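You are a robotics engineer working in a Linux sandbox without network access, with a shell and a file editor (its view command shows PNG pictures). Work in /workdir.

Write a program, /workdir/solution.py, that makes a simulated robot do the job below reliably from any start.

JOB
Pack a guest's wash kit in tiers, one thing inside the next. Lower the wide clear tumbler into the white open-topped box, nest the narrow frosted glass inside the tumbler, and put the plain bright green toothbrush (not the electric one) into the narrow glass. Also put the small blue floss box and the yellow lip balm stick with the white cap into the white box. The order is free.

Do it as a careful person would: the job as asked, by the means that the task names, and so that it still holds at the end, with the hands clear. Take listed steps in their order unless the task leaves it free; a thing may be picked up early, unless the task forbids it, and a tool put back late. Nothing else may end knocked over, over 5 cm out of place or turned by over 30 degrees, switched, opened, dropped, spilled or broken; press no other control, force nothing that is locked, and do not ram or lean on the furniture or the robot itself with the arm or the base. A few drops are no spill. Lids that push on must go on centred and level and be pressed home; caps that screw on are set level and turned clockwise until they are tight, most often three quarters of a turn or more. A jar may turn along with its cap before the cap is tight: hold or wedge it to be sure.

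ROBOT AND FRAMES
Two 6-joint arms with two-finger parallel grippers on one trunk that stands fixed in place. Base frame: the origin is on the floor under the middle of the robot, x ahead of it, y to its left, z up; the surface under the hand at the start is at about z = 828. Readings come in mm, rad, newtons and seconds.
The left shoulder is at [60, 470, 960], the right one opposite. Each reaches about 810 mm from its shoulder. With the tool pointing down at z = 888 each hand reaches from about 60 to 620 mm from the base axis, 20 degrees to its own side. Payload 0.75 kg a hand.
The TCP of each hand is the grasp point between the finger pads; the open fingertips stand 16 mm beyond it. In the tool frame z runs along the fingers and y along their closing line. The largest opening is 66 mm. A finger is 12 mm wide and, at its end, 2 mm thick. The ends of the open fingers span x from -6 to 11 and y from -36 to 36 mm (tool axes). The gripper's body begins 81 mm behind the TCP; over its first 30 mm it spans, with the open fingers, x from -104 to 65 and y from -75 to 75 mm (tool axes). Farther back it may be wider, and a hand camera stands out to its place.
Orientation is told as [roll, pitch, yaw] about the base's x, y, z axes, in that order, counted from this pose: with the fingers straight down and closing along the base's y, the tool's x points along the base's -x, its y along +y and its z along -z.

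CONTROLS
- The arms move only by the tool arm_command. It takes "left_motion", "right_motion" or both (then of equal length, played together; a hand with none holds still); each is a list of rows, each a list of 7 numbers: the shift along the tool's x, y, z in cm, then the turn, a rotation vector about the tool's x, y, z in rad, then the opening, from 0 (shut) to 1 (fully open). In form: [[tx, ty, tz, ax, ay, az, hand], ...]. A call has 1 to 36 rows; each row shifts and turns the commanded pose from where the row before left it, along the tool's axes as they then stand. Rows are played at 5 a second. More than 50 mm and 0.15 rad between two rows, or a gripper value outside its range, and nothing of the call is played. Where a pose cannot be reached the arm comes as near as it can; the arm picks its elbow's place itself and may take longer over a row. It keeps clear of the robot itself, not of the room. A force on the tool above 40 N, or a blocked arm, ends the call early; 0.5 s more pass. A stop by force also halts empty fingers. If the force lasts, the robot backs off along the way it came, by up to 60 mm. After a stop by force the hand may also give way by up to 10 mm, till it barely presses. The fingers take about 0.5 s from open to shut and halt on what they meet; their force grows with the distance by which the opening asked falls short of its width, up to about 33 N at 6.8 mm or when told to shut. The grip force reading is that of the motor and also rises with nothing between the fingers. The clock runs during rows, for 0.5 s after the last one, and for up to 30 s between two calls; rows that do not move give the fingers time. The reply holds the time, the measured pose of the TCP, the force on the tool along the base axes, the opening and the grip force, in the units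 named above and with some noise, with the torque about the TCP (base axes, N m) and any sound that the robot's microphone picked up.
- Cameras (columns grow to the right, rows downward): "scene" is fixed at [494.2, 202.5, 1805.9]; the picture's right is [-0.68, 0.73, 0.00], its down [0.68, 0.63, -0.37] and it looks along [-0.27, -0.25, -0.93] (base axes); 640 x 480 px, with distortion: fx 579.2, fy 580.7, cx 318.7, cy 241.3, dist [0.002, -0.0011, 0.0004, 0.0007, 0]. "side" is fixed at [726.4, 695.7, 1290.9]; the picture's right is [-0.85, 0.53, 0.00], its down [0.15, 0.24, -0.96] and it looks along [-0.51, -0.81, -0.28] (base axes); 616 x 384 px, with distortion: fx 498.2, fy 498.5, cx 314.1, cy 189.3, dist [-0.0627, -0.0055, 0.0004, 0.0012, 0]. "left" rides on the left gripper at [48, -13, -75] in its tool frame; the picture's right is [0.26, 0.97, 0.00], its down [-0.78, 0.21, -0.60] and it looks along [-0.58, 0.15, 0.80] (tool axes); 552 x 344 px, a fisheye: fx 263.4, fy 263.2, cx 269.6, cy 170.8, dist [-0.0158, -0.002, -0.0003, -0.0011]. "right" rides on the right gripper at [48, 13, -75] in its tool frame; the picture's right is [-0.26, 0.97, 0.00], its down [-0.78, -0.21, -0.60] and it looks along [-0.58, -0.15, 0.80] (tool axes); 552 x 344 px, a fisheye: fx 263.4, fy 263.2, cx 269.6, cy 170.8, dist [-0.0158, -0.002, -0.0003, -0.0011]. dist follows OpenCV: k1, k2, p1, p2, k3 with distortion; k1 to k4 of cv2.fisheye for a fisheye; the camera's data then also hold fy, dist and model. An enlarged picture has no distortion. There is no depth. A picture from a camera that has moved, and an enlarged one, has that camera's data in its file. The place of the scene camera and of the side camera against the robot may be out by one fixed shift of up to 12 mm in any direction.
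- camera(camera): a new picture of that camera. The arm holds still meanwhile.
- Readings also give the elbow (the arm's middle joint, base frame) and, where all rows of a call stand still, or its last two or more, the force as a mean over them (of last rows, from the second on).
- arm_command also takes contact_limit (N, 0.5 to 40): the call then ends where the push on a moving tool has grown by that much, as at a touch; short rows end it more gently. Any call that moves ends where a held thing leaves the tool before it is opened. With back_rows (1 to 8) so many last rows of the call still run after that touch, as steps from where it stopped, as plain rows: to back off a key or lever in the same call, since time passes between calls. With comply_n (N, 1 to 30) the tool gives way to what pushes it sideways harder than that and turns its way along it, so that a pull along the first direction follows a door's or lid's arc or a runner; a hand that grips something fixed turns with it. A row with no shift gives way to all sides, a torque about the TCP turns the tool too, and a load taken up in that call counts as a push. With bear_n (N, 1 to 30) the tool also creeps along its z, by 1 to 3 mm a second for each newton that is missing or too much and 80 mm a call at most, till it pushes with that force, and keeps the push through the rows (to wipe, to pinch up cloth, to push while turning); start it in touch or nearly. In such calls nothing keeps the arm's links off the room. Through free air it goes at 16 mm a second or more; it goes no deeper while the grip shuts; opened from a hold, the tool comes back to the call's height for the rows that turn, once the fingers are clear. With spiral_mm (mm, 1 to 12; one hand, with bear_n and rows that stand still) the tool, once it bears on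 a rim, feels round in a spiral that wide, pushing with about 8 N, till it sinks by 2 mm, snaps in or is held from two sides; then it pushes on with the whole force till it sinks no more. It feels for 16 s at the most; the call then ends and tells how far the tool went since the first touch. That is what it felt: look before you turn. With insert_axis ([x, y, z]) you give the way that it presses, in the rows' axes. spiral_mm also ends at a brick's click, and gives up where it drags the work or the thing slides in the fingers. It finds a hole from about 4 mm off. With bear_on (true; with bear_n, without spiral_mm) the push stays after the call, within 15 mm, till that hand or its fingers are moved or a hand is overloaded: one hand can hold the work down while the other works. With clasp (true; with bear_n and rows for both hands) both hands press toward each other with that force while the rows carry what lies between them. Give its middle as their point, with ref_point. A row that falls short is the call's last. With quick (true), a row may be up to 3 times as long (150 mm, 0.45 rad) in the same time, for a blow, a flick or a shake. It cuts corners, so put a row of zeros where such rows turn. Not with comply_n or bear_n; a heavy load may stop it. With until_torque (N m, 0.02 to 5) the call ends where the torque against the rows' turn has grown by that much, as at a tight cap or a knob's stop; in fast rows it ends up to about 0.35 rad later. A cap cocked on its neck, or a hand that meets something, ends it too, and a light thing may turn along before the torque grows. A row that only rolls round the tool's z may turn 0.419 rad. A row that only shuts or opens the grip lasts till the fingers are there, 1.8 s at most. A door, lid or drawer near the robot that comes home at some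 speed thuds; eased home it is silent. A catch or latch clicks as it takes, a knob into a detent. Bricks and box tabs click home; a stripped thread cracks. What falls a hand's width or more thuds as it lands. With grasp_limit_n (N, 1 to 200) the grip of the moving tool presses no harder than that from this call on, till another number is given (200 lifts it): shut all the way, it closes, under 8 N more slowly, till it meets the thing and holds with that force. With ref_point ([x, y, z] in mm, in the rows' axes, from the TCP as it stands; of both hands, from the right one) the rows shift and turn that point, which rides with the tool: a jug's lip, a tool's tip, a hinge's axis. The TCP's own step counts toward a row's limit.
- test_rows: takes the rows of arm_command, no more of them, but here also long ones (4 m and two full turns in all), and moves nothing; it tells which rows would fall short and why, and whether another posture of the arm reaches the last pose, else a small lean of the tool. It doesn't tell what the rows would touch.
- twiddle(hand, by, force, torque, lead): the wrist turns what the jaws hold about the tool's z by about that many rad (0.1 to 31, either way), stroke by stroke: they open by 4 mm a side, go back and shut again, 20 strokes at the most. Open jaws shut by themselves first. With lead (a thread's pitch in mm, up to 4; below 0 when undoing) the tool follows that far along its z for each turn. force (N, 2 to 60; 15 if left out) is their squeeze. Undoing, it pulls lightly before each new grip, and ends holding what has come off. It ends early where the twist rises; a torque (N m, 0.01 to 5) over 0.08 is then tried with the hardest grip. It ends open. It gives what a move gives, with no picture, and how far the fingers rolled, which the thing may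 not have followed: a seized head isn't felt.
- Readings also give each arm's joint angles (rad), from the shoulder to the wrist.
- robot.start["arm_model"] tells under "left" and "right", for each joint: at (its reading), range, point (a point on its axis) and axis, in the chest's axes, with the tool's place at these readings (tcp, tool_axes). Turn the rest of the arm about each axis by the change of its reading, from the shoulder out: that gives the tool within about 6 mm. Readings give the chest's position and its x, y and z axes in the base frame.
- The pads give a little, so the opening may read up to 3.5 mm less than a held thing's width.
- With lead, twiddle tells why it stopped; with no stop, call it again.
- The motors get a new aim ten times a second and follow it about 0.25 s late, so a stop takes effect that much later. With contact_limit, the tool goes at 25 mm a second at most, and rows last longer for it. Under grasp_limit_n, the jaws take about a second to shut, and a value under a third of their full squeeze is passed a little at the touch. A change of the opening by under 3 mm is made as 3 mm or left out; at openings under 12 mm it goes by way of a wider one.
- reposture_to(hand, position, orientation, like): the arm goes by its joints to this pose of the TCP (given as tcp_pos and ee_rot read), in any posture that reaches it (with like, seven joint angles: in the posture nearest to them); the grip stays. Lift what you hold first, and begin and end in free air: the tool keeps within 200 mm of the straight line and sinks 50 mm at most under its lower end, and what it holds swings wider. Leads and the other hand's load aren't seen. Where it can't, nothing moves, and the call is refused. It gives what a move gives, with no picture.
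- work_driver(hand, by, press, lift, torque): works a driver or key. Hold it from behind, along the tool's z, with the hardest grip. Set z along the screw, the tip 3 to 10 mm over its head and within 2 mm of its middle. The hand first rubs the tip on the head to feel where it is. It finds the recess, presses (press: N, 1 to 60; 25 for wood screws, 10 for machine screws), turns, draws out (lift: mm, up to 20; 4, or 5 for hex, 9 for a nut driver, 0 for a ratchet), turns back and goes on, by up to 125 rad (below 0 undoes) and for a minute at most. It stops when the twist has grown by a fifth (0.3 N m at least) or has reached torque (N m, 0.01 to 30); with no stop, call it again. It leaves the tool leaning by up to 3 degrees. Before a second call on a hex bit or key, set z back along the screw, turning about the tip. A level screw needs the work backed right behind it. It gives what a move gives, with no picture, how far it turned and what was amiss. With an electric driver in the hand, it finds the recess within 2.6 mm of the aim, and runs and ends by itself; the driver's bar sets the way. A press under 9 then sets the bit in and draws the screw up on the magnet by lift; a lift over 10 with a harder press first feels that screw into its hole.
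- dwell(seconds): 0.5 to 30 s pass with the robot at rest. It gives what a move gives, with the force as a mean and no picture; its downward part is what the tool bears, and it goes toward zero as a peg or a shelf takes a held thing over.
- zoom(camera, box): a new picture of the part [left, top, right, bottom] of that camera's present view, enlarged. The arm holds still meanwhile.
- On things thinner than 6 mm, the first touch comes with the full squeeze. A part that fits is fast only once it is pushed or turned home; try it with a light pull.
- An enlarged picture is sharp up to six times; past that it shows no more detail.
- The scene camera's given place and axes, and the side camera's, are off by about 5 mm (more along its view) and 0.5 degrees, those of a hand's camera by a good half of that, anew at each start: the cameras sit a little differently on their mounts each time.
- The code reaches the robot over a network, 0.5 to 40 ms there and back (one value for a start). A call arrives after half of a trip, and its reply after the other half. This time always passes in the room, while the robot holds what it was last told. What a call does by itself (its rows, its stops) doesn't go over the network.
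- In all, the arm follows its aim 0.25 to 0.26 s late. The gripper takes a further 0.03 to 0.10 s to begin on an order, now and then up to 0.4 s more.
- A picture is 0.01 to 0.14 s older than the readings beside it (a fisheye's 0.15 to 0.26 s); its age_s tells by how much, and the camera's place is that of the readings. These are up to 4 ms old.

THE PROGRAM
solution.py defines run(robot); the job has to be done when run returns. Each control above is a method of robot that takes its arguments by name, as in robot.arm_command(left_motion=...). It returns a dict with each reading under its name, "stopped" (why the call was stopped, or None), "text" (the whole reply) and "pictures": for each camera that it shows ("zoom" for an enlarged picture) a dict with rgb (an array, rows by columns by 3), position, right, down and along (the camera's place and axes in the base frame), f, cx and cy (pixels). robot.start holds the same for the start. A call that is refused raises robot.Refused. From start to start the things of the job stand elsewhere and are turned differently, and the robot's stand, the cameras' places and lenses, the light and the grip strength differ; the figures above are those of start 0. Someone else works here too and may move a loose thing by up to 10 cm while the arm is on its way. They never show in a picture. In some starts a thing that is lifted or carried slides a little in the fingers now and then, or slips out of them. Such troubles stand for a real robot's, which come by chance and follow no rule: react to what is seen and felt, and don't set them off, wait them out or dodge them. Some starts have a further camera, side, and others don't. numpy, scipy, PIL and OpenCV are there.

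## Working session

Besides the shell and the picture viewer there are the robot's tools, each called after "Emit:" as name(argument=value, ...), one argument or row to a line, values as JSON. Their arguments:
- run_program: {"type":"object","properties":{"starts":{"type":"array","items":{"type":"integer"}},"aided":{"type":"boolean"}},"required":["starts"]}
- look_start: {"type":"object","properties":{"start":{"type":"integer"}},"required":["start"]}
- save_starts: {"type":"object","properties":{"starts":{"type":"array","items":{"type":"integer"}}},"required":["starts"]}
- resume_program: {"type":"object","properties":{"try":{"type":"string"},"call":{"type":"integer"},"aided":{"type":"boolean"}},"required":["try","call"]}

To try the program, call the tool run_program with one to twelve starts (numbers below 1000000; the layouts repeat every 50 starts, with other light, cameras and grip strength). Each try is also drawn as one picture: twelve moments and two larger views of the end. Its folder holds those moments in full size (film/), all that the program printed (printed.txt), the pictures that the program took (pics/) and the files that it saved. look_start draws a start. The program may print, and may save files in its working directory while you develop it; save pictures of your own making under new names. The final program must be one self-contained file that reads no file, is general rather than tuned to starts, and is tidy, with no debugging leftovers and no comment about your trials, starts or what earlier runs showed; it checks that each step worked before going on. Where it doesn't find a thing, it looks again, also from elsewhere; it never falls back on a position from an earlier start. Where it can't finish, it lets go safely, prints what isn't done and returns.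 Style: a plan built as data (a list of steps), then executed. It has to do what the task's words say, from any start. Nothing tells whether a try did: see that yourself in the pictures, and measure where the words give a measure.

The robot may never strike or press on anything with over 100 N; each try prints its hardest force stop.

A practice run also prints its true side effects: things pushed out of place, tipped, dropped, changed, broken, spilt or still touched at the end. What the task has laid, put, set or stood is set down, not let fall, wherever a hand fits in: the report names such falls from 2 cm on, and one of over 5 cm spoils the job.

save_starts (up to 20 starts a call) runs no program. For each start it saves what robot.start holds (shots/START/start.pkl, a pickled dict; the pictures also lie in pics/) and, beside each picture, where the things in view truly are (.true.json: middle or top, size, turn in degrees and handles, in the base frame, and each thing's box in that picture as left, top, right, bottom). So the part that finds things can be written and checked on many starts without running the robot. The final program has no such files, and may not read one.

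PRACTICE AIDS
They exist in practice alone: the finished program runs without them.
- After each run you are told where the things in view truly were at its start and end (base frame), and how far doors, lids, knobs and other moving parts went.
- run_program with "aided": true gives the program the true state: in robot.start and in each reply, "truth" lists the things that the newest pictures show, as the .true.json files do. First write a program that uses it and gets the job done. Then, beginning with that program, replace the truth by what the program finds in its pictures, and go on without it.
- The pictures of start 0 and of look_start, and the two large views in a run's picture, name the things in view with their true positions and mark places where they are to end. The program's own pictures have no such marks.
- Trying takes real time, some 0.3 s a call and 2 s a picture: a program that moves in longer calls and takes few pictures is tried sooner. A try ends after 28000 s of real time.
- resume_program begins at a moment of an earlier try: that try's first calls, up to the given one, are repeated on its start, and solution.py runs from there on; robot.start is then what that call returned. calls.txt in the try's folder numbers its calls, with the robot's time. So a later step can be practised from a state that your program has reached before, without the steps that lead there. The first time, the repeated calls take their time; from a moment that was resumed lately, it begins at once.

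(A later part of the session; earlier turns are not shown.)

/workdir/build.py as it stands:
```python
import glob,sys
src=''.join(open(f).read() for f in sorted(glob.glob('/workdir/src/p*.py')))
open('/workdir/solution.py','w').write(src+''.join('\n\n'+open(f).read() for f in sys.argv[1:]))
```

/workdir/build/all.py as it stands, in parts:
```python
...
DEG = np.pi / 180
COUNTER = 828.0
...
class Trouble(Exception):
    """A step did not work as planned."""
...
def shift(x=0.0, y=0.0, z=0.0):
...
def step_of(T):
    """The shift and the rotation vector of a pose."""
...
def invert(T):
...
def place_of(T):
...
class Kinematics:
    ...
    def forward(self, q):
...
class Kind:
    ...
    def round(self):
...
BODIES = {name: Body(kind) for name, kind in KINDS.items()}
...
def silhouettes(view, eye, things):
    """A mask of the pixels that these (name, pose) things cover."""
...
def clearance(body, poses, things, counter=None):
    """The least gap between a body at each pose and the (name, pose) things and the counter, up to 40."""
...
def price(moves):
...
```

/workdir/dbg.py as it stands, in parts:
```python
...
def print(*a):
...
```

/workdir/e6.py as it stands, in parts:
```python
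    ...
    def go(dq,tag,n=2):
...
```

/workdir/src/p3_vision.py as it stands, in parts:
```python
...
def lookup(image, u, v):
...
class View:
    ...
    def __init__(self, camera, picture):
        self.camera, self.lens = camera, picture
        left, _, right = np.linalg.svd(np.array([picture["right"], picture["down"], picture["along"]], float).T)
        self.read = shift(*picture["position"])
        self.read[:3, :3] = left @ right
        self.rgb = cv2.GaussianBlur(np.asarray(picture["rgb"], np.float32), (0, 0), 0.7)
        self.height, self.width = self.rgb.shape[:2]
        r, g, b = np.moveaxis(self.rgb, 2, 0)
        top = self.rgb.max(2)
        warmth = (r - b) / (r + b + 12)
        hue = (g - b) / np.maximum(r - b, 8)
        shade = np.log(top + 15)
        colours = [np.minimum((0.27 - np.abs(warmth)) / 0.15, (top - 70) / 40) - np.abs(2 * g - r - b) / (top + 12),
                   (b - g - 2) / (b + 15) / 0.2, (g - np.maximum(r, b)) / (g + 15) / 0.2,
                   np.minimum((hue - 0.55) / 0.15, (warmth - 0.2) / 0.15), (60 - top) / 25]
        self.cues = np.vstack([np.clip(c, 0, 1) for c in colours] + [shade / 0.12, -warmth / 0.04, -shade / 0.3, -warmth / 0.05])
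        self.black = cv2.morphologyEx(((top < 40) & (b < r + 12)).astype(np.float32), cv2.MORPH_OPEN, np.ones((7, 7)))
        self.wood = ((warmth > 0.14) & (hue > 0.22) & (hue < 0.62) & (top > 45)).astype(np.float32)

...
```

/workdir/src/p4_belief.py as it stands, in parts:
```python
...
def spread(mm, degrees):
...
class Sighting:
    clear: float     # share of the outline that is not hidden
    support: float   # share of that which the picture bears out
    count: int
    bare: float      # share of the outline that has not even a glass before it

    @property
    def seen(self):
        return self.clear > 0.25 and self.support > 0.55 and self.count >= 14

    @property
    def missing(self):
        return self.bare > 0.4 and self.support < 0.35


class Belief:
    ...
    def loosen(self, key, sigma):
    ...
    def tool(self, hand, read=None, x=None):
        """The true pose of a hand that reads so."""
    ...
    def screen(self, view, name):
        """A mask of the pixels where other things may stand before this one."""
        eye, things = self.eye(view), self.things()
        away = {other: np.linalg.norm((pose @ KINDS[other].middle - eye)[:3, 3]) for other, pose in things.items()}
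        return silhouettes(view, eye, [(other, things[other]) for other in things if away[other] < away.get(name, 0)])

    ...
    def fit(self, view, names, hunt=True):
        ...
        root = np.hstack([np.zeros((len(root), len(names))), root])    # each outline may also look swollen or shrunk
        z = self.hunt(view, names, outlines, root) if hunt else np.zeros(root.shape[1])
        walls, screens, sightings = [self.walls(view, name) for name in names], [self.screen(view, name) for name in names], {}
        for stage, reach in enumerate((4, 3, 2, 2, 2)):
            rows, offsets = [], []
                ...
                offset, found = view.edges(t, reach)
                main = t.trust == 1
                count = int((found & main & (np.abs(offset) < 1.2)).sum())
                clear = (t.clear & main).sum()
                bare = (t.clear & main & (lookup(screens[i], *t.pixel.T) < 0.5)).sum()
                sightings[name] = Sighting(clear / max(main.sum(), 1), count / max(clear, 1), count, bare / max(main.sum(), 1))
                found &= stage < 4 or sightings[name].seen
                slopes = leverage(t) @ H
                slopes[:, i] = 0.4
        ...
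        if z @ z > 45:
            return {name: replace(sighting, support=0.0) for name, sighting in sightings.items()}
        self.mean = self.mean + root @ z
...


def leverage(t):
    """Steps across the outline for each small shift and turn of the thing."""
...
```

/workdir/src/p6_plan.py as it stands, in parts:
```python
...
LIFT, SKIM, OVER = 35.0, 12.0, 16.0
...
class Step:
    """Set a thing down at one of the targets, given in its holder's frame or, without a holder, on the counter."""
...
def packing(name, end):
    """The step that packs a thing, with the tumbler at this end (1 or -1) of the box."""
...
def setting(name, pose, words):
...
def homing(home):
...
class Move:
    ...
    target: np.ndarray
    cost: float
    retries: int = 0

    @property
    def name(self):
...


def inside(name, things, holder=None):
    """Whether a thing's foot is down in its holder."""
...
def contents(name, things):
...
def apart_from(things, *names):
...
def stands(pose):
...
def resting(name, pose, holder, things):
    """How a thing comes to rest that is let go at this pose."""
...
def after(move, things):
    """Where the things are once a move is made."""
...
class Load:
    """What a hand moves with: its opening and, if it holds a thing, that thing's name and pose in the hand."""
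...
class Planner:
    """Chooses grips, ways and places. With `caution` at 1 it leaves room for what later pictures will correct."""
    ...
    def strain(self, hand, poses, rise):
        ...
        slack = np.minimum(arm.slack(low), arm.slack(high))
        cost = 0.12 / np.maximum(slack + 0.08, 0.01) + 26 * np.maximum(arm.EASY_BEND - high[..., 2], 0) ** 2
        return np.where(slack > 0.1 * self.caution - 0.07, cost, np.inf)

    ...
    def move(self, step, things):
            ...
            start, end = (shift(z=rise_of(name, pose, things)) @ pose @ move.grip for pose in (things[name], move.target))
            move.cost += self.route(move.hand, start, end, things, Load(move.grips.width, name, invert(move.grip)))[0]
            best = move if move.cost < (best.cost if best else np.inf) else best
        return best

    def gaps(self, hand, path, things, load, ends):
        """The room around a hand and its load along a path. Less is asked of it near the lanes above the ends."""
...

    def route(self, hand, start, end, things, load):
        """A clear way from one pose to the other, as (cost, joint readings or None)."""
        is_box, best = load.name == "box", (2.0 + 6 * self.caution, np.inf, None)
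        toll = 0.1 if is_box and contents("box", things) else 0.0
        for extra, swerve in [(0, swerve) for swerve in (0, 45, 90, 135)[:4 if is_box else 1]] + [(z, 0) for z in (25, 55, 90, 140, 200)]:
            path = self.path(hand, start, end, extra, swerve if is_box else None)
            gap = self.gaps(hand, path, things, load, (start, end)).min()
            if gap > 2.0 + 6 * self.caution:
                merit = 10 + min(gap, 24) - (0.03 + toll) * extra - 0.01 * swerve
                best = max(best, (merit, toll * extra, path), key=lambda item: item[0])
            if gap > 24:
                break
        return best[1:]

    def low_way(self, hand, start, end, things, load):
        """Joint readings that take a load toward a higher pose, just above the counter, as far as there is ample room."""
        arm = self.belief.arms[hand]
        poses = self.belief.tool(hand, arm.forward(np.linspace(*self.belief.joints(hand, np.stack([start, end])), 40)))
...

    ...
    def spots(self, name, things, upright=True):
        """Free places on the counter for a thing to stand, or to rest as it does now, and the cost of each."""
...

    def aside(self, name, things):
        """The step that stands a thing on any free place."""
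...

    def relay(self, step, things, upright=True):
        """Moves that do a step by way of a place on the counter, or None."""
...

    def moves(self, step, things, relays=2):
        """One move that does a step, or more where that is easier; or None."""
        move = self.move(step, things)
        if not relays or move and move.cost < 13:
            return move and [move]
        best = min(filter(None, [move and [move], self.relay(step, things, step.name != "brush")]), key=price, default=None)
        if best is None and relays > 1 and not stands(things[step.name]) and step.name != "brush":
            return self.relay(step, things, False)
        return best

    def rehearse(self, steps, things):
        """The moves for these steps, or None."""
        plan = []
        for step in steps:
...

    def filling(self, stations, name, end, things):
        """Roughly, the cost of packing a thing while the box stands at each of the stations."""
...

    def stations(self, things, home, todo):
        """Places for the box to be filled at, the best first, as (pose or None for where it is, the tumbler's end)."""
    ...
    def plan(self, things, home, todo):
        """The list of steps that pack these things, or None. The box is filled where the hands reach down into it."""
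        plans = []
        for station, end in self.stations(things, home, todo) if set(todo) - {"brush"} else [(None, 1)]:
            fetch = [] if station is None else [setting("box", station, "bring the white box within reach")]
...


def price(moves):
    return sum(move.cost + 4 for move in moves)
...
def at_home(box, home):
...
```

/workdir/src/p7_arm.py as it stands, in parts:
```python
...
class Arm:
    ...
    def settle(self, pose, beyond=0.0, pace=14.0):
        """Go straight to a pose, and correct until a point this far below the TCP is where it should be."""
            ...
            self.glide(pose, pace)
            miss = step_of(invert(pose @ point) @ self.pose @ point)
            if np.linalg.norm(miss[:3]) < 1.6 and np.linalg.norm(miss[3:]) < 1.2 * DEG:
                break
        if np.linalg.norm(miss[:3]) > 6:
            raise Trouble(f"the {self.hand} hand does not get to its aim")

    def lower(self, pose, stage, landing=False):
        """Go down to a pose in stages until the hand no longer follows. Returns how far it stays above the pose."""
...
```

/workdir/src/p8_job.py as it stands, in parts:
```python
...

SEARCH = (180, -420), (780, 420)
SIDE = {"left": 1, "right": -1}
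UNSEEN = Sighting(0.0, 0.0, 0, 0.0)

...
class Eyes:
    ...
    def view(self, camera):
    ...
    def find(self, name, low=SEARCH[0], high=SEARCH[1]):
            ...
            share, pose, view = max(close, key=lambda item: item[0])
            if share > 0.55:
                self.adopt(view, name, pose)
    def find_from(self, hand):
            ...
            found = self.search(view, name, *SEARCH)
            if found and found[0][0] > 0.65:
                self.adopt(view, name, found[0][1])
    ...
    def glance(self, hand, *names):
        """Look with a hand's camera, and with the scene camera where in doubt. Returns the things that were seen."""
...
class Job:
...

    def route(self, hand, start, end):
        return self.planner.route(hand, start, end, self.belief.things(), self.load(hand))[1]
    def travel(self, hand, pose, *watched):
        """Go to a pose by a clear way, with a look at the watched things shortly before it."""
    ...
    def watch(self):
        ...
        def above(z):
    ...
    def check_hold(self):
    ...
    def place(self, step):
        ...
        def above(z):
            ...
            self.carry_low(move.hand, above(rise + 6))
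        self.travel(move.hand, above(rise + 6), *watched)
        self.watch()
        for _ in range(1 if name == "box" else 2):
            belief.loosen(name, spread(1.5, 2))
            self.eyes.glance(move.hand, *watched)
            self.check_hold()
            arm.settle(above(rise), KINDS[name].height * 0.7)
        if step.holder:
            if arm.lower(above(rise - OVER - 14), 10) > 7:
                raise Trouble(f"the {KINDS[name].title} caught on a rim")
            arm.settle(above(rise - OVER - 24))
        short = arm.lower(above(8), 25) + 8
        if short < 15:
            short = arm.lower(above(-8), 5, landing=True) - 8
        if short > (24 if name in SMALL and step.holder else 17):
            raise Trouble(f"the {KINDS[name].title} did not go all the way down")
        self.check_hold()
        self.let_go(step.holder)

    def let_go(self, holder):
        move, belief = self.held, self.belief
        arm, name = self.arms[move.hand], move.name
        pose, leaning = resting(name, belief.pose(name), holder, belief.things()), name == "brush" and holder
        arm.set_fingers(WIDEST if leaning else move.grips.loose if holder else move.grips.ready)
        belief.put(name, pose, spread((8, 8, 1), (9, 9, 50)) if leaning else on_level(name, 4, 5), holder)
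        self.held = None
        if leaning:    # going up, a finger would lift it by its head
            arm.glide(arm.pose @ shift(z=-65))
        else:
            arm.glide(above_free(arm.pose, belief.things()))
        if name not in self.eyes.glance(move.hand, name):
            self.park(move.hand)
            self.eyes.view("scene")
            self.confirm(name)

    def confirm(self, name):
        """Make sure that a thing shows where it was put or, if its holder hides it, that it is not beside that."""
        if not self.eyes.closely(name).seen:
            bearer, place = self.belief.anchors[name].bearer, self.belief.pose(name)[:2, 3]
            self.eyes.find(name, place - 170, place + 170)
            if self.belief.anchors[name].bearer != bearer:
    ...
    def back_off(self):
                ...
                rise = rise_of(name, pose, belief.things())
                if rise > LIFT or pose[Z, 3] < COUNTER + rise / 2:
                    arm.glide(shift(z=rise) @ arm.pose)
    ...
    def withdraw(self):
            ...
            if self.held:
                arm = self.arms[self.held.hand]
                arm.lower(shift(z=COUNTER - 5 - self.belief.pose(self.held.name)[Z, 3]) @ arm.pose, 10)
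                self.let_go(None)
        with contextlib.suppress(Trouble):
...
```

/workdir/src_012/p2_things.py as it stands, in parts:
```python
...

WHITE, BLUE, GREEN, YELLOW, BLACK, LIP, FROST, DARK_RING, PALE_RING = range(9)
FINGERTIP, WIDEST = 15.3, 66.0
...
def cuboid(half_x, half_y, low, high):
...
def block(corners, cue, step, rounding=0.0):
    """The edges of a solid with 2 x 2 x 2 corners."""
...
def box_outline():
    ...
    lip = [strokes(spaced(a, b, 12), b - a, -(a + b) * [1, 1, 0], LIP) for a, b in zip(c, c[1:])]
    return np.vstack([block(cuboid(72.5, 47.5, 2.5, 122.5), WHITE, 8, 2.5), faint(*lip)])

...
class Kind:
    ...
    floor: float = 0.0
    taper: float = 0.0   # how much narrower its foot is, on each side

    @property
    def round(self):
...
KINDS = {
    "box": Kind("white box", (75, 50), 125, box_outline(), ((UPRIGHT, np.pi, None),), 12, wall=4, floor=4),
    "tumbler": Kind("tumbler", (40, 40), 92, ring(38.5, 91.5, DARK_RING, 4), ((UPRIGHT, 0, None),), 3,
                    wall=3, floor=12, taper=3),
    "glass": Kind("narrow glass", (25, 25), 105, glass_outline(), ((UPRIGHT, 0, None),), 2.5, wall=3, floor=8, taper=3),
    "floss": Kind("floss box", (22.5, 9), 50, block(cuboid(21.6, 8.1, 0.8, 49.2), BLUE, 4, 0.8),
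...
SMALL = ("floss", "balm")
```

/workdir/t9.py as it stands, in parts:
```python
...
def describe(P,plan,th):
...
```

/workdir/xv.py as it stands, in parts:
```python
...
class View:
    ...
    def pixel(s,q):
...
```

View /workdir/v/a.png

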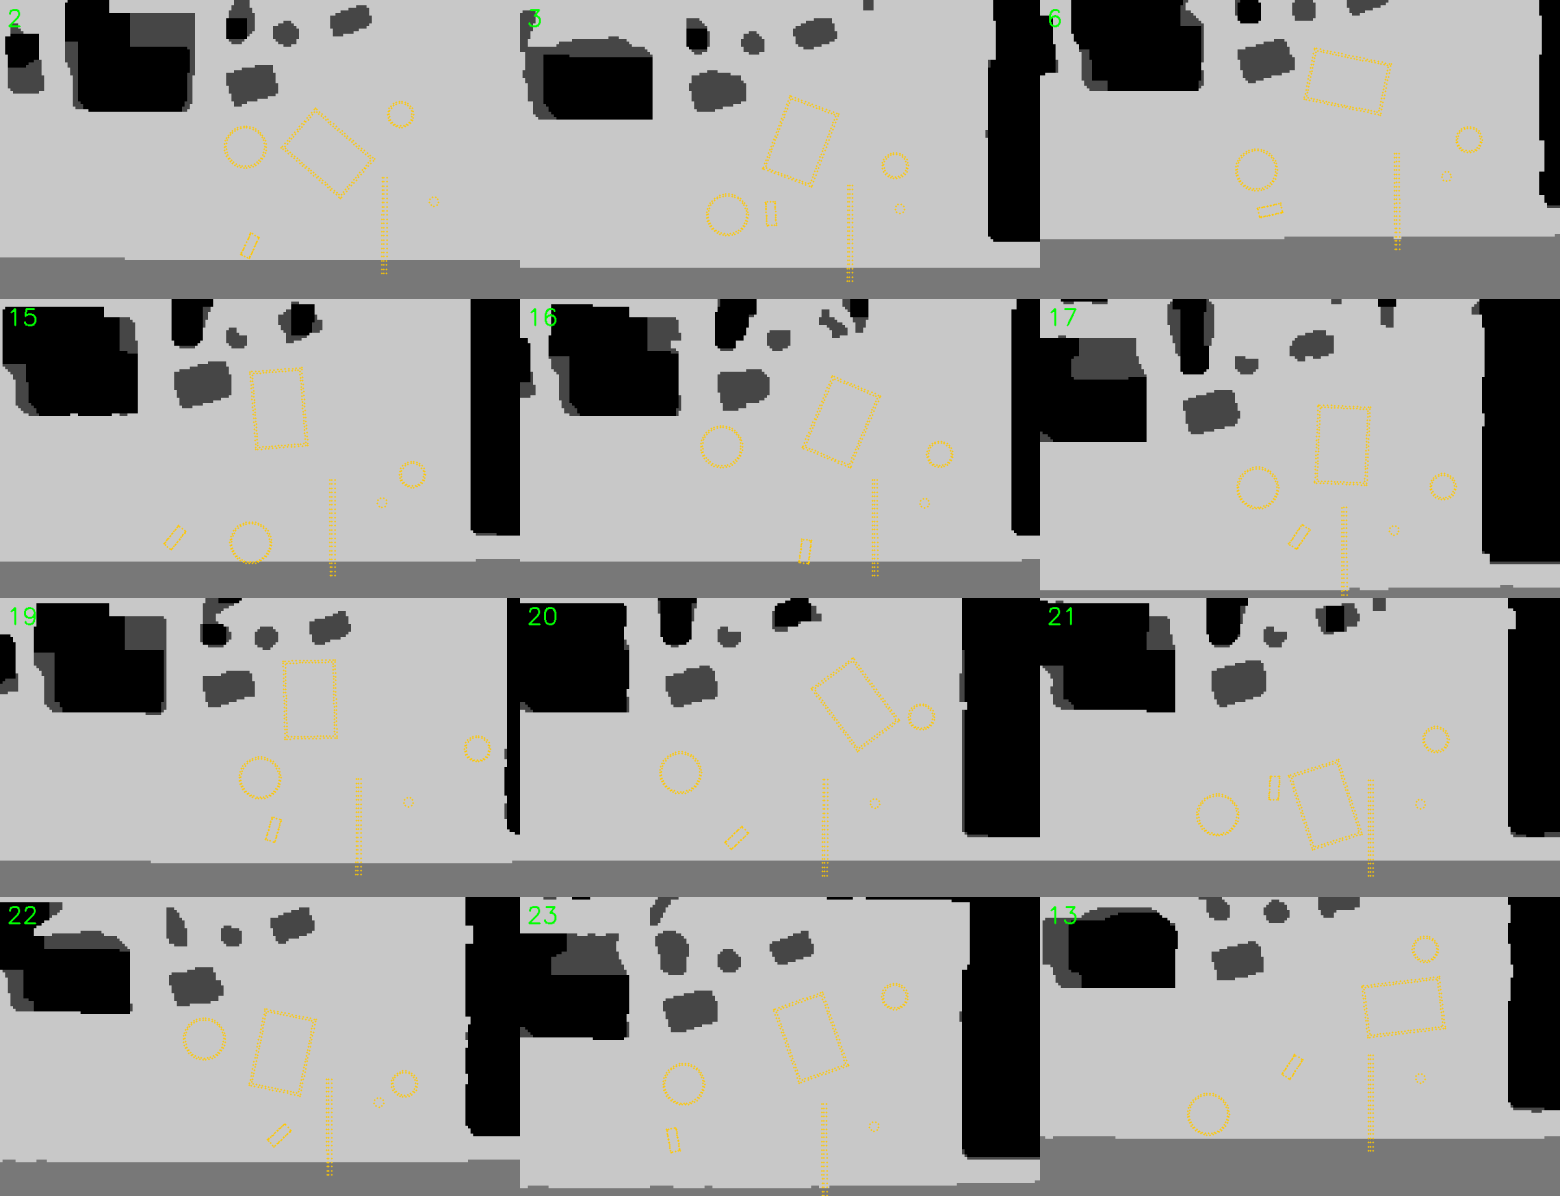

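```bash
cd /workdir && rm -rf src_014 && cp -r src src_014 && python3 - <<'E'
import re
def sub(f,a,b,n=1):
    p='src/'+f; s=open(p).read(); assert s.count(a)>=1,(f,a); assert n!=1 or s.count(a)==1,(f,a,s.count(a)); open(p,'w').write(s.replace(a,b))
# --- cues
sub('p2_things.py','WHITE, BLUE, GREEN, YELLOW, BLACK, LIP, FROST, DARK_RING, PALE_RING = range(9)','WHITE, BLUE, GREEN, YELLOW, BLACK, WALL, LIP, FROST, DARK_RING, PALE_RING = range(10)')
sub('p2_things.py','block(cuboid(72.5, 47.5, 2.5, 122.5), WHITE, 8, 2.5)','block(cuboid(72.5, 47.5, 2.5, 122.5), WALL, 8, 2.5)')
sub('p2_things.py','''    taper: float = 0.0   # how much narrower its foot is, on each side
''','''    taper: float = 0.0   # how much narrower its foot is, on each side
    proof: float = 0.55  # the share of its outline that must show for it to count as found
''')
sub('p2_things.py','12, wall=4, floor=4),','12, wall=4, floor=4, proof=0.68),')
sub('p3_vision.py','''        self.cues = np.vstack([np.clip(c, 0, 1) for c in colours] + [shade / 0.12, -warmth / 0.04, -shade / 0.3, -warmth / 0.05])
        self.black = cv2.morphologyEx(((top < 40) & (b < r + 12)).astype(np.float32), cv2.MORPH_OPEN, np.ones((7, 7)))
''','''        colours = np.clip(colours, 0, 1)
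        contrasts = [colours[WHITE] + 0.7 * np.log(b + 15), shade / 0.12, -warmth / 0.04, -shade / 0.3, -warmth / 0.05]
        self.cues = np.vstack([*colours, *contrasts])
        self.black, self.dim = (cv2.morphologyEx(mask.astype(np.float32), cv2.MORPH_OPEN, np.ones((7, 7)))    # the robot, surely or maybe
                                for mask in ((top < 40) & (b < r + 12), (top < 100) & (np.abs(warmth) < 0.1)))
''')
sub('p4_belief.py','''    bare: float      # share of the outline that has not even a glass before it
''','''    bare: float      # share of the outline that has surely nothing before it, not even a glass
    vacant: float    # share of that which shows no edge
''')
sub('p4_belief.py','return self.bare > 0.4 and self.support < 0.35','return self.bare > 0.4 and self.vacant > 0.65')
sub('p4_belief.py','''                main = t.trust == 1
                count = int((found & main & (np.abs(offset) < 1.2)).sum())
                clear = (t.clear & main).sum()
                bare = (t.clear & main & (lookup(screens[i], *t.pixel.T) < 0.5)).sum()
                sightings[name] = Sighting(clear / max(main.sum(), 1), count / max(clear, 1), count, bare / max(main.sum(), 1))
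''','''                main, hit = t.trust == 1, found & (np.abs(offset) < 1.2)
                clear = main & t.clear
                bare = clear & (lookup(screens[i], *(t.pixel - 1.5 * t.across).T) < 0.1)
                sightings[name] = Sighting(share_of(clear, main), share_of(hit, clear), int((hit & clear).sum()),
                                           share_of(bare, main), share_of(~hit, bare))
''')
sub('p4_belief.py','replace(sighting, support=0.0)','replace(sighting, support=0.0, vacant=1.0)')
sub('p4_belief.py','''def leverage(t):''','''def share_of(part, whole):
    return (part & whole).sum() / max(whole.sum(), 1)


def leverage(t):''')
sub('p4_belief.py','''        """A mask of the pixels where other things may stand before this one."""''','''        """A mask of the pixels where the robot or other things may stand before this one."""''')
sub('p4_belief.py','return silhouettes(view, eye, [(other','return view.dim + silhouettes(view, eye, [(other')
sub('p8_job.py','UNSEEN = Sighting(0.0, 0.0, 0, 0.0)','UNSEEN = Sighting(0.0, 0.0, 0, 0.0, 0.0)')
sub('p8_job.py','            if share > 0.55:','            if share > KINDS[name].proof:')
sub('p8_job.py','if found and found[0][0] > 0.65:','if found and found[0][0] > KINDS[name].proof + 0.1:')
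# --- planner
sub('p6_plan.py','''        cost = 0.12 / np.maximum(slack + 0.08, 0.01) + 26 * np.maximum(arm.EASY_BEND - high[..., 2], 0) ** 2
''','''        stretch = np.maximum(arm.EASY_BEND - high[..., 2], 0)
        cost = 0.12 / np.maximum(slack + 0.08, 0.01) + 26 * stretch ** 2 + 150 * np.maximum(stretch - 0.37, 0) ** 2
''')
sub('p6_plan.py','''    cost: float
    retries: int = 0
''','''    cost: float
    path: np.ndarray = None
    retries: int = 0
''')
sub('p6_plan.py','''            move.cost += self.route(move.hand, start, end, things, Load(move.grips.width, name, invert(move.grip)))[0]
''','''            toll, move.path = self.route(move.hand, start, end, things, Load(move.grips.width, name, invert(move.grip)))
            move.cost += toll
''')
s=open('src/p6_plan.py').read()
a=s.index('    def route('); b=s.index('    def low_way(')
s=s[:a]+'''    def route(self, hand, start, end, things, load):
        """A clear way from one pose to the other, as (cost, joint readings or None). The box stays as low as it can."""
        is_box, best = load.name == "box", (-np.inf, np.inf, None)
        for extra in (0, 25, 55, 90, 140, 200):
            for swerve in (0, 45, 90, 135) if is_box else [None]:
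                path = self.path(hand, start, end, extra, swerve)
                gap = self.gaps(hand, path, things, load, (start, end)).min()
                merit = min(gap, 24) - 0.03 * extra - 0.01 * (swerve or 0)
                if gap > 2.0 + 6 * self.caution and merit > best[0]:
                    best = merit, is_box * (0.04 * extra + 16 * (extra > 25)), path
                if gap > 24:
                    return best[1:]
            if is_box and best[2] is not None:
                break
        return best[1:]

'''+s[b:]
a=s.index('    def aside('); b=s.index('    def relay(')
s=s[:a]+'''    def aside(self, name, things, lane=()):
        """The step that sets a thing on any free place that is also clear of the box at the poses of this lane."""
        poses, costs = self.spots(name, things, name != "brush")
        costs = costs + np.linalg.norm(poses[:, :2, 3] - things[name][:2, 3], axis=1) / 100
        free = np.flatnonzero(clearance(BODIES[name], poses, [("box", pose) for pose in lane]) > 28)
        best = free[np.argsort(costs[free])[:150]]
        return Step(name, None, poses[best], costs[best], f"set the {KINDS[name].title} aside")

    def clearing(self, step, things):
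        """Moves that take aside what stands in the box's way and then move the box, or None."""
        load = {name: things[name] for name in ["box", *contents("box", things)]}
        alone, plan = self.move(step, load), []
        if alone is None:
            return None
        lane = self.belief.tool(alone.hand, self.belief.arms[alone.hand].forward(alone.path[9:-8:3])) @ invert(alone.grip)
        lane[:, Z, 3] = COUNTER
        for name, pose in apart_from(things, *load):
            if clearance(BODIES["box"], lane[2:], [(name, pose)]).min() < 12:
                aside = self.aside(name, things, lane)
                move = len(aside.targets) and self.move(aside, things)
                if not move:
                    return None
                plan, things = plan + [move], after(move, things)
        onward = plan and self.move(step, things)
        return onward and plan + [onward]

'''+s[b:]
a=s.index('    def moves('); b=s.index('    def rehearse(')
s=s[:a]+'''    def moves(self, step, things, relays=2):
        """One move that does a step, or more where that is easier; or None."""
        move = self.move(step, things)
        if move and move.cost < 13:
            return [move]
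        options = [move and [move], step.name == "box" and self.clearing(step, things),
                   relays and self.relay(step, things, step.name != "brush")]
        best = min(filter(None, options), key=price, default=None)
        if best is None and relays > 1 and not stands(things[step.name]) and step.name != "brush":
            return self.relay(step, things, False)
        return best

'''+s[b:]
open('src/p6_plan.py','w').write(s)
# --- arm
sub('p7_arm.py','''            miss = step_of(invert(pose @ point) @ self.pose @ point)
            if np.linalg.norm(miss[:3]) < 1.6 and np.linalg.norm(miss[3:]) < 1.2 * DEG:
                break
        if np.linalg.norm(miss[:3]) > 6:
''','''            miss = ((self.pose - pose) @ point)[:3, 3]
            if np.linalg.norm(miss) < 1.6 and np.linalg.norm(step_of(invert(pose) @ self.pose)[3:]) < 1.2 * DEG:
                break
        if np.hypot(*miss[:2]) > 6.5 or abs(miss[Z]) > 9:
''')
# --- job
s=open('src/p8_job.py').read()
a=s.index('        self.travel(move.hand, above(rise + 6), *watched)'); b=s.index('    def let_go(')
s=s[:a]+'''        try:
            self.travel(move.hand, above(rise + 6), *watched)
        except Overload:
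            if name == "box" and self.free_below():
                self.set_down(self.landed(), None)
            raise
        self.watch()
        if name == "box":    # it needs no fine aim, and is too heavy for a stretched arm to draw back in
            return self.set_down(self.landed(), None)
        for _ in range(2):
            belief.loosen(name, spread(1.5, 2))
            self.eyes.glance(move.hand, *watched)
            self.check_hold()
            arm.settle(above(rise), KINDS[name].height * 0.7)
        if step.holder:
            if arm.lower(above(rise - OVER - 14), 10) > 7:
                raise Trouble(f"the {KINDS[name].title} caught on a rim")
            arm.settle(above(rise - OVER - 24))
        self.set_down(above(0), step.holder)

    def landed(self):
        """The hand's pose once the held thing rests on the counter straight below it."""
        arm = self.arms[self.held.hand]
        pose = arm.pose @ self.load(arm.hand).pose
        return shift(z=resting(self.held.name, pose, None, {})[Z, 3] - pose[Z, 3]) @ arm.pose

    def free_below(self):
        name, things = self.held.name, self.belief.things()
        others = apart_from(things, name, *contents(name, things))
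        return clearance(BODIES[name], resting(name, things[name], None, things)[None], others, self.counter)[0] > 0

    def set_down(self, pose, holder):
        """Lower the hand to about this pose, until the held thing bears, and let go."""
        arm, name = self.arms[self.held.hand], self.held.name
        short = arm.lower(shift(z=8) @ pose, 25) + 8
        if short < 15:
            short = arm.lower(shift(z=-8) @ pose, 5, landing=True) - 8
        if short > (24 if name in SMALL and holder else 17):
            raise Trouble(f"the {KINDS[name].title} did not go all the way down")
        self.check_hold()
        self.let_go(holder)

'''+s[b:]
s=s.replace('''                if rise > LIFT or pose[Z, 3] < COUNTER + rise / 2:''','''                if name != "box" and (rise > LIFT or pose[Z, 3] < COUNTER + rise / 2):''')
s=s.replace('''                arm = self.arms[self.held.hand]
                arm.lower(shift(z=COUNTER - 5 - self.belief.pose(self.held.name)[Z, 3]) @ arm.pose, 10)
''','''                self.arms[self.held.hand].lower(shift(z=-5) @ self.landed(), 10)
''')
open('src/p8_job.py','w').write(s)
E
cat > t20.py <<'E'
from t12 import *
for f in sys.argv[1:]:
    if f.isdigit(): f=sorted(glob.glob(f'runs/01[34]_start{f}/plan*.pkl'))[0] if not glob.glob(f'runs/014_start{f}') else sorted(glob.glob(f'runs/014_start{f}/plan*.pkl'))[0]
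    b,c,th,home=load(f); P=Planner(b,c,1); t0=time.time()
    plan=P.plan(th,home,[n for n in ("tumbler","floss","balm","glass","brush") if not inside(n,th)])
    print(f[5:-12],f"{time.time()-t0:.0f}s",plan and describe(P,plan,th),flush=True)
E
(python3 t20.py 2 3 6 13 15 16 > v/o1.txt 2>&1 &  python3 t20.py 17 19 20 21 22 23 > v/o2.txt 2>&1; wait); cat v/o1.txt v/o2.txt
```

```text
014_start2 85s box@460,-320,79 r30:22 | tum@400,-40 l30:2 | tum r10:3 | flo@360,-60 l30:2 | flo r0:6 | bal r10:4 | box@476,-55,49 r30:6 | gla r30:6 | bru r70:3
014_start3 26s tum@460,460 l0:5 | flo@340,80 l10:2 | box@420,320,84 l30:2 | tum l0:3 | flo l0:6 | bal@400,20 r30:2 | bal l20:4 | gla@400,20 r30:2 | gla l20:4 | box@480,56,168 l10:11 | bru r70:4
014_start6 27s box@440,0,93 r50:10 | tum@480,420 l0:4 | flo@340,120 l10:3 | box@460,300,168 l30:2 | tum l0:3 | flo l0:6 | bal@440,80 r50:3 | bal l10:4 | gla@460,20 r40:2 | gla l30:4 | box@595,4,78 l40:10 | bru r70:5
014_start13 21s box@440,-240,6 r40:3 | tum@440,0 l30:2 | tum r20:6 | flo@400,-100 l60:5 | flo r0:7 | bal r10:5 | gla r40:10 | box@559,-123,96 r30:4 | bru r60:4
014_start15 12s box@420,220,64 l50:3 | tum l0:3 | flo l0:7 | bal@400,20 r30:2 | bal l20:4 | gla@400,20 r30:2 | gla l20:4 | box@558,37,4 l40:5 | bru l70:6
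014_start16 20s box@380,220,82 l50:4 | tum l0:3 | flo l0:6 | bal@400,20 r30:2 | bal l20:4 | box@525,-32,157 l50:7 | gla r40:27 | bru r70:3
014_start17 62s tum@420,460 l0:5 | box@420,300,87 l40:3 | tum l0:3 | flo l0:6 | bal@360,40 r30:2 | bal l10:4 | gla@360,60 r30:2 | gla l10:3 | box@489,-6,177 l40:6 | bru r70:4
014_start19 57s box@480,-240,-13 r50:4 | tum@400,-40 l30:2 | tum r10:3 | flo@360,-60 l30:2 | flo r0:6 | bal r10:5 | gla r20:4 | box@561,-30,-7 r40:5 | bru r70:4
014_start20 35s box@440,-180,66 r40:3 | tum@380,60 l0:1 | tum r20:7 | flo@360,-60 l30:2 | flo r0:7 | bal r10:5 | gla r20:5 | box@564,-73,36 r40:6 | bru r70:4
014_start21 24s bal@500,-260 r0:3 | bru@586,39 r70:6 | box@380,-240,2 r20:2 | tum@400,-40 l30:2 | tum r10:3 | flo@400,-80 l40:2 | flo r0:7 | bal r10:6 | gla r10:4 | box@372,21,17 r10:3 | bru r60:4
014_start22 15s box@380,200,78 l30:2 | tum l0:3 | flo l0:6 | bal@400,20 r30:2 | bal l20:5 | gla@400,20 r30:2 | gla l20:4 | box@453,52,168 l10:8 | bru r70:4
014_start23 17s box@300,80,4 r40:3 | tum l10:3 | flo l0:6 | bal@420,20 r40:2 | bal l10:7 | gla r40:7 | box@500,10,19 r40:7 | bru l70:4
```

```bash
cd /workdir && cat > t25.py <<'E'
from t12 import *
s=sys.argv[1]; f=sorted(glob.glob(f'runs/01[3-9]_start{s}/plan*.pkl'),key=lambda f:(-int(f[5:8]),f))[0]
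b,c,th,home=load(f); P=Planner(b,c,1)
old=Planner.rehearse
def reh(self,steps,things):
    plan=[]; t0=time.time(); out=[]
    for st in steps:
        M=self.moves(st,things)
        if not M: print(' | '.join(out),'FAIL',st.name,f'{time.time()-t0:.0f}s'); return None
        for m in M:
            pl=place_of(m.target); out.append(f"{m.name[:3]}{'' if m.step.holder else '@%d,%d'%tuple(pl[:2])} {m.hand[0]}:{m.cost:.0f}"); plan.append(m); things=after(m,things)
    print(' | '.join(out),'=',round(price(plan)),f'{time.time()-t0:.0f}s'); return plan
Planner.rehearse=reh
P.plan(th,home,[n for n in ("tumbler","floss","balm","glass","brush") if not inside(n,th)])
E
(python3 t25.py 2 > v/o1.txt 2>&1 &  python3 t25.py 16 > v/o2.txt 2>&1; wait); cat v/o1.txt; echo; cat v/o2.txt
```

```text
box@460,-300 r:22 | tum@400,-40 l:2 | tum r:3 | flo@360,-60 l:2 | flo r:6 | bal r:4 | gla r:4 | bru@580,-228 r:6 | box@466,-71 r:4 | bru r:5 = 98 15s
box@460,-300 r:22 | tum@400,-40 l:2 | tum r:3 | flo@360,-60 l:2 | flo r:6 | bal r:4 | box@460,-300 r:3 | box@476,-55 r:6 | gla r:22 | bru r:3 = 114 13s
box@460,-320 r:22 | tum@400,-40 l:2 | tum r:3 | flo@360,-60 l:2 | flo r:6 | bal r:4 | gla r:4 | box@449,-71 r:10 | bru r:3 = 92 12s
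box@460,-320 r:22 | tum@400,-40 l:2 | tum r:3 | flo@360,-60 l:2 | flo r:6 | bal r:4 | box@476,-55 r:6 | gla r:6 | bru r:3 = 90 12s

box@360,160 l:4 | tum l:3 | flo l:10 | bal@400,20 r:2 | bal l:6 | gla@400,-20 r:1 | gla l:4 FAIL box 3s
box@360,160 l:4 | tum l:3 | flo l:10 | bal@400,20 r:2 | bal l:6 | box@525,-32 l:7 | gla r:27 | bru r:3 = 93 2s
box@380,220 l:4 | tum l:3 | flo l:6 | bal@400,20 r:2 | bal l:4 | gla@400,20 r:2 | gla l:4 FAIL box 3s
box@380,220 l:4 | tum l:3 | flo l:6 | bal@400,20 r:2 | bal l:4 | box@525,-32 l:7 | gla r:27 | bru r:3 = 88 2s
tum@480,400 l:4 | box@400,280 l:4 | tum l:3 | flo l:6 | bal@400,20 r:2 | bal l:4 | gla@400,20 r:2 | gla l:4 FAIL box 5s
tum@480,400 l:4 | box@400,280 l:4 | tum l:3 | flo l:6 | bal@400,20 r:2 | bal l:4 | box@525,-32 l:7 | gla r:27 | bru r:3 = 95 3s
```

```bash
cd /workdir && python3 - <<'E'
s=open('src/p6_plan.py').read()
a=s.index('    def rehearse('); b=s.index('    def filling(')
s=s[:a]+'''    def rehearse(self, steps, things, limit):
        """The moves for these steps, or None where there are none under this price."""
        plan = []
        for done, step in enumerate(steps, 1):
            moves = self.moves(step, things)
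            if not moves or price(plan + moves) + 7 * (len(steps) - done) > limit:
                return None
            for move in moves:
                plan, things = plan + [move], after(move, things)
        return plan

'''+s[b:]
a=s.index('        plans = []\n        for station'); b=s.index('def price(')
s=s[:a]+'''        best, stations = None, self.stations(things, home, todo) if set(todo) - {"brush"} else [(None, 1)]
        for tried, (station, end) in enumerate(stations, 1):
            fetch = [] if station is None else [setting("box", station, "bring the white box within reach")]
            back = [] if station is None and at_home(things["box"], home) else [homing(home)]
            for late in [("brush",), ("glass", "brush")][:1 + bool(back and "glass" in todo)]:
                steps = (fetch + [packing(name, end) for name in todo if name not in late] + back
                         + [packing(name, end) for name in todo if name in late])
                moves = self.rehearse(steps, things, np.inf if best is None else price(best))
                best = best if moves is None else moves
            if best is not None and tried >= (3 if all(move.cost < 14 for move in best) else 10):
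                break
        return best and [move.step for move in best]


'''+s[b:]
open('src/p6_plan.py','w').write(s)
s=open('src/p8_job.py').read()
s=s.replace('SEARCH = (180, -420), (780, 420)','SEARCH = (180, -440), (780, 540)')
open('src/p8_job.py','w').write(s)
E
(python3 t20.py 2 3 6 13 15 16 4 5 7 > v/o1.txt 2>&1 &  python3 t20.py 17 19 20 21 22 23 9 10 11 18 > v/o2.txt 2>&1; wait); cat v/o1.txt v/o2.txt
```

```text
014_start2 117s gla@600,-220 r30:3 | bru@340,-188 r90:6 | box@480,-320,94 r30:2 | tum@400,-40 l30:2 | tum r10:3 | flo@420,-180 r30:3 | flo r0:7 | bal r10:4 | gla r30:5 | box@466,-71,49 r10:4 | bru r70:4
014_start3 37s tum@400,440 l0:4 | flo@320,80 l10:3 | box@440,280,129 l30:2 | tum l0:3 | flo l0:6 | bal@400,60 r40:2 | bal l10:4 | gla@400,20 r30:2 | gla l20:4 | box@498,35,159 l30:4 | bru r70:4
014_start6 27s box@440,0,93 r50:10 | tum@480,420 l0:4 | flo@340,120 l10:3 | box@460,300,168 l30:2 | tum l0:3 | flo l0:6 | bal@440,80 r50:3 | bal l10:4 | gla@460,20 r40:2 | gla l30:4 | box@595,4,78 l40:10 | bru r70:5
014_start13 30s box@440,-240,6 r40:3 | tum@440,0 l30:2 | tum r20:6 | flo@400,-100 l60:5 | flo r0:7 | bal r10:5 | gla r40:10 | box@559,-123,96 r30:4 | bru r60:4
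014_start15 14s box@420,220,64 l50:3 | tum l0:3 | flo l0:7 | bal@400,20 r30:2 | bal l20:4 | gla@400,20 r30:2 | gla l20:4 | box@558,37,4 l40:5 | bru l70:6
014_start16 31s tum@480,380 l0:3 | box@400,260,-127 l50:4 | tum l0:3 | flo l0:6 | bal@400,20 r30:2 | bal l20:4 | gla@400,20 r30:2 | gla l20:4 | box@525,-32,157 l50:7 | bru r70:3
013_start4 9s box@460,-200,-24 r40:3 | tum r20:5 | flo r0:6 | bal r0:5 | gla r20:4 | box@518,-13,50 r40:6 | bru r70:4
013_start5 43s gla@620,-280 r30:3 | box@480,-280,-16 r50:3 | tum r0:3 | flo@380,-60 l30:2 | flo r0:7 | bal r10:4 | gla r30:5 | box@542,-9,4 r40:6 | bru r70:4
013_start7 28s tum@540,480 l0:5 | bru@479,-68 r80:4 | box@460,340,101 l40:10 | tum l0:3 | flo l0:9 | bal@440,40 r40:2 | bal l20:4 | gla@440,60 r50:3 | gla l20:4 | box@591,55,11 l40:6 | bru@531,-79 r90:3 | bru l70:12
014_start17 38s tum@420,460 l0:5 | box@420,300,87 l40:3 | tum l0:3 | flo l0:6 | bal@360,40 r30:2 | bal l10:4 | gla@360,60 r30:2 | gla l10:3 | box@489,-6,177 l40:6 | bru r70:4
014_start19 17s box@460,-220,-73 r50:5 | tum@400,-40 l30:2 | tum r10:3 | flo@360,-60 l30:2 | flo r0:6 | bal r20:5 | gla r10:4 | box@566,-36,1 r50:7 | bru r70:4
014_start20 36s box@440,-180,66 r40:3 | tum@380,60 l0:1 | tum r20:7 | flo@360,-60 l30:2 | flo r0:7 | bal r10:5 | gla r20:5 | box@564,-73,36 r40:6 | bru r70:4
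014_start21 34s bal@500,-260 r0:3 | bru@586,39 r70:6 | box@380,-240,2 r20:2 | tum@400,-40 l30:2 | tum r10:3 | flo@400,-80 l40:2 | flo r0:7 | bal r10:6 | gla r10:4 | box@372,21,17 r10:3 | bru r60:4
014_start22 21s box@380,220,78 l30:2 | tum l0:3 | flo l0:6 | bal@400,20 r30:2 | bal l20:4 | gla@400,20 r30:2 | gla l20:4 | box@462,42,168 l10:4 | bru r70:4
014_start23 24s box@300,80,4 r40:3 | tum l10:3 | flo l0:6 | bal@420,20 r40:2 | bal l10:7 | gla r40:7 | box@500,10,19 r40:7 | bru l70:4
013_start9 40s tum@360,440 l0:5 | box@460,360,-108 l30:2 | tum l0:3 | flo l0:6 | bal@400,40 r30:2 | bal l10:4 | gla@400,20 r30:2 | gla l20:4 | box@526,67,161 l30:4 | bru l60:5
013_start10 87s gla@380,-240 r0:3 | box@520,-220,69 r40:3 | tum r20:6 | flo@420,-120 r50:4 | flo r0:8 | bal r10:6 | gla r30:4 | box@554,-47,24 r40:6 | bru r70:5
013_start11 53s box@400,160,88 l50:3 | tum l10:4 | flo@480,280 l20:3 | flo l0:10 | bal@440,40 r40:2 | bal l10:8 | gla@460,40 r40:3 | gla l30:5 | box@587,48,178 l50:6 | bru l70:6
013_start18 21s box@460,320,125 l40:5 | box@440,340,155 l0:1 | tum l0:3 | flo l0:6 | bal@400,60 r40:2 | bal l10:4 | gla@400,20 r30:2 | gla l20:4 | box@582,58,80 l40:5 | bru l70:6
```

```bash
cd /workdir && python3 build.py dbg.py && python3 -c "import ast;ast.parse(open('solution.py').read())" && du -sh runs && df -h . | tail -1
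```

```text
3.8G	runs
/dev/vda        252G  5.6G   76G   7% /
```

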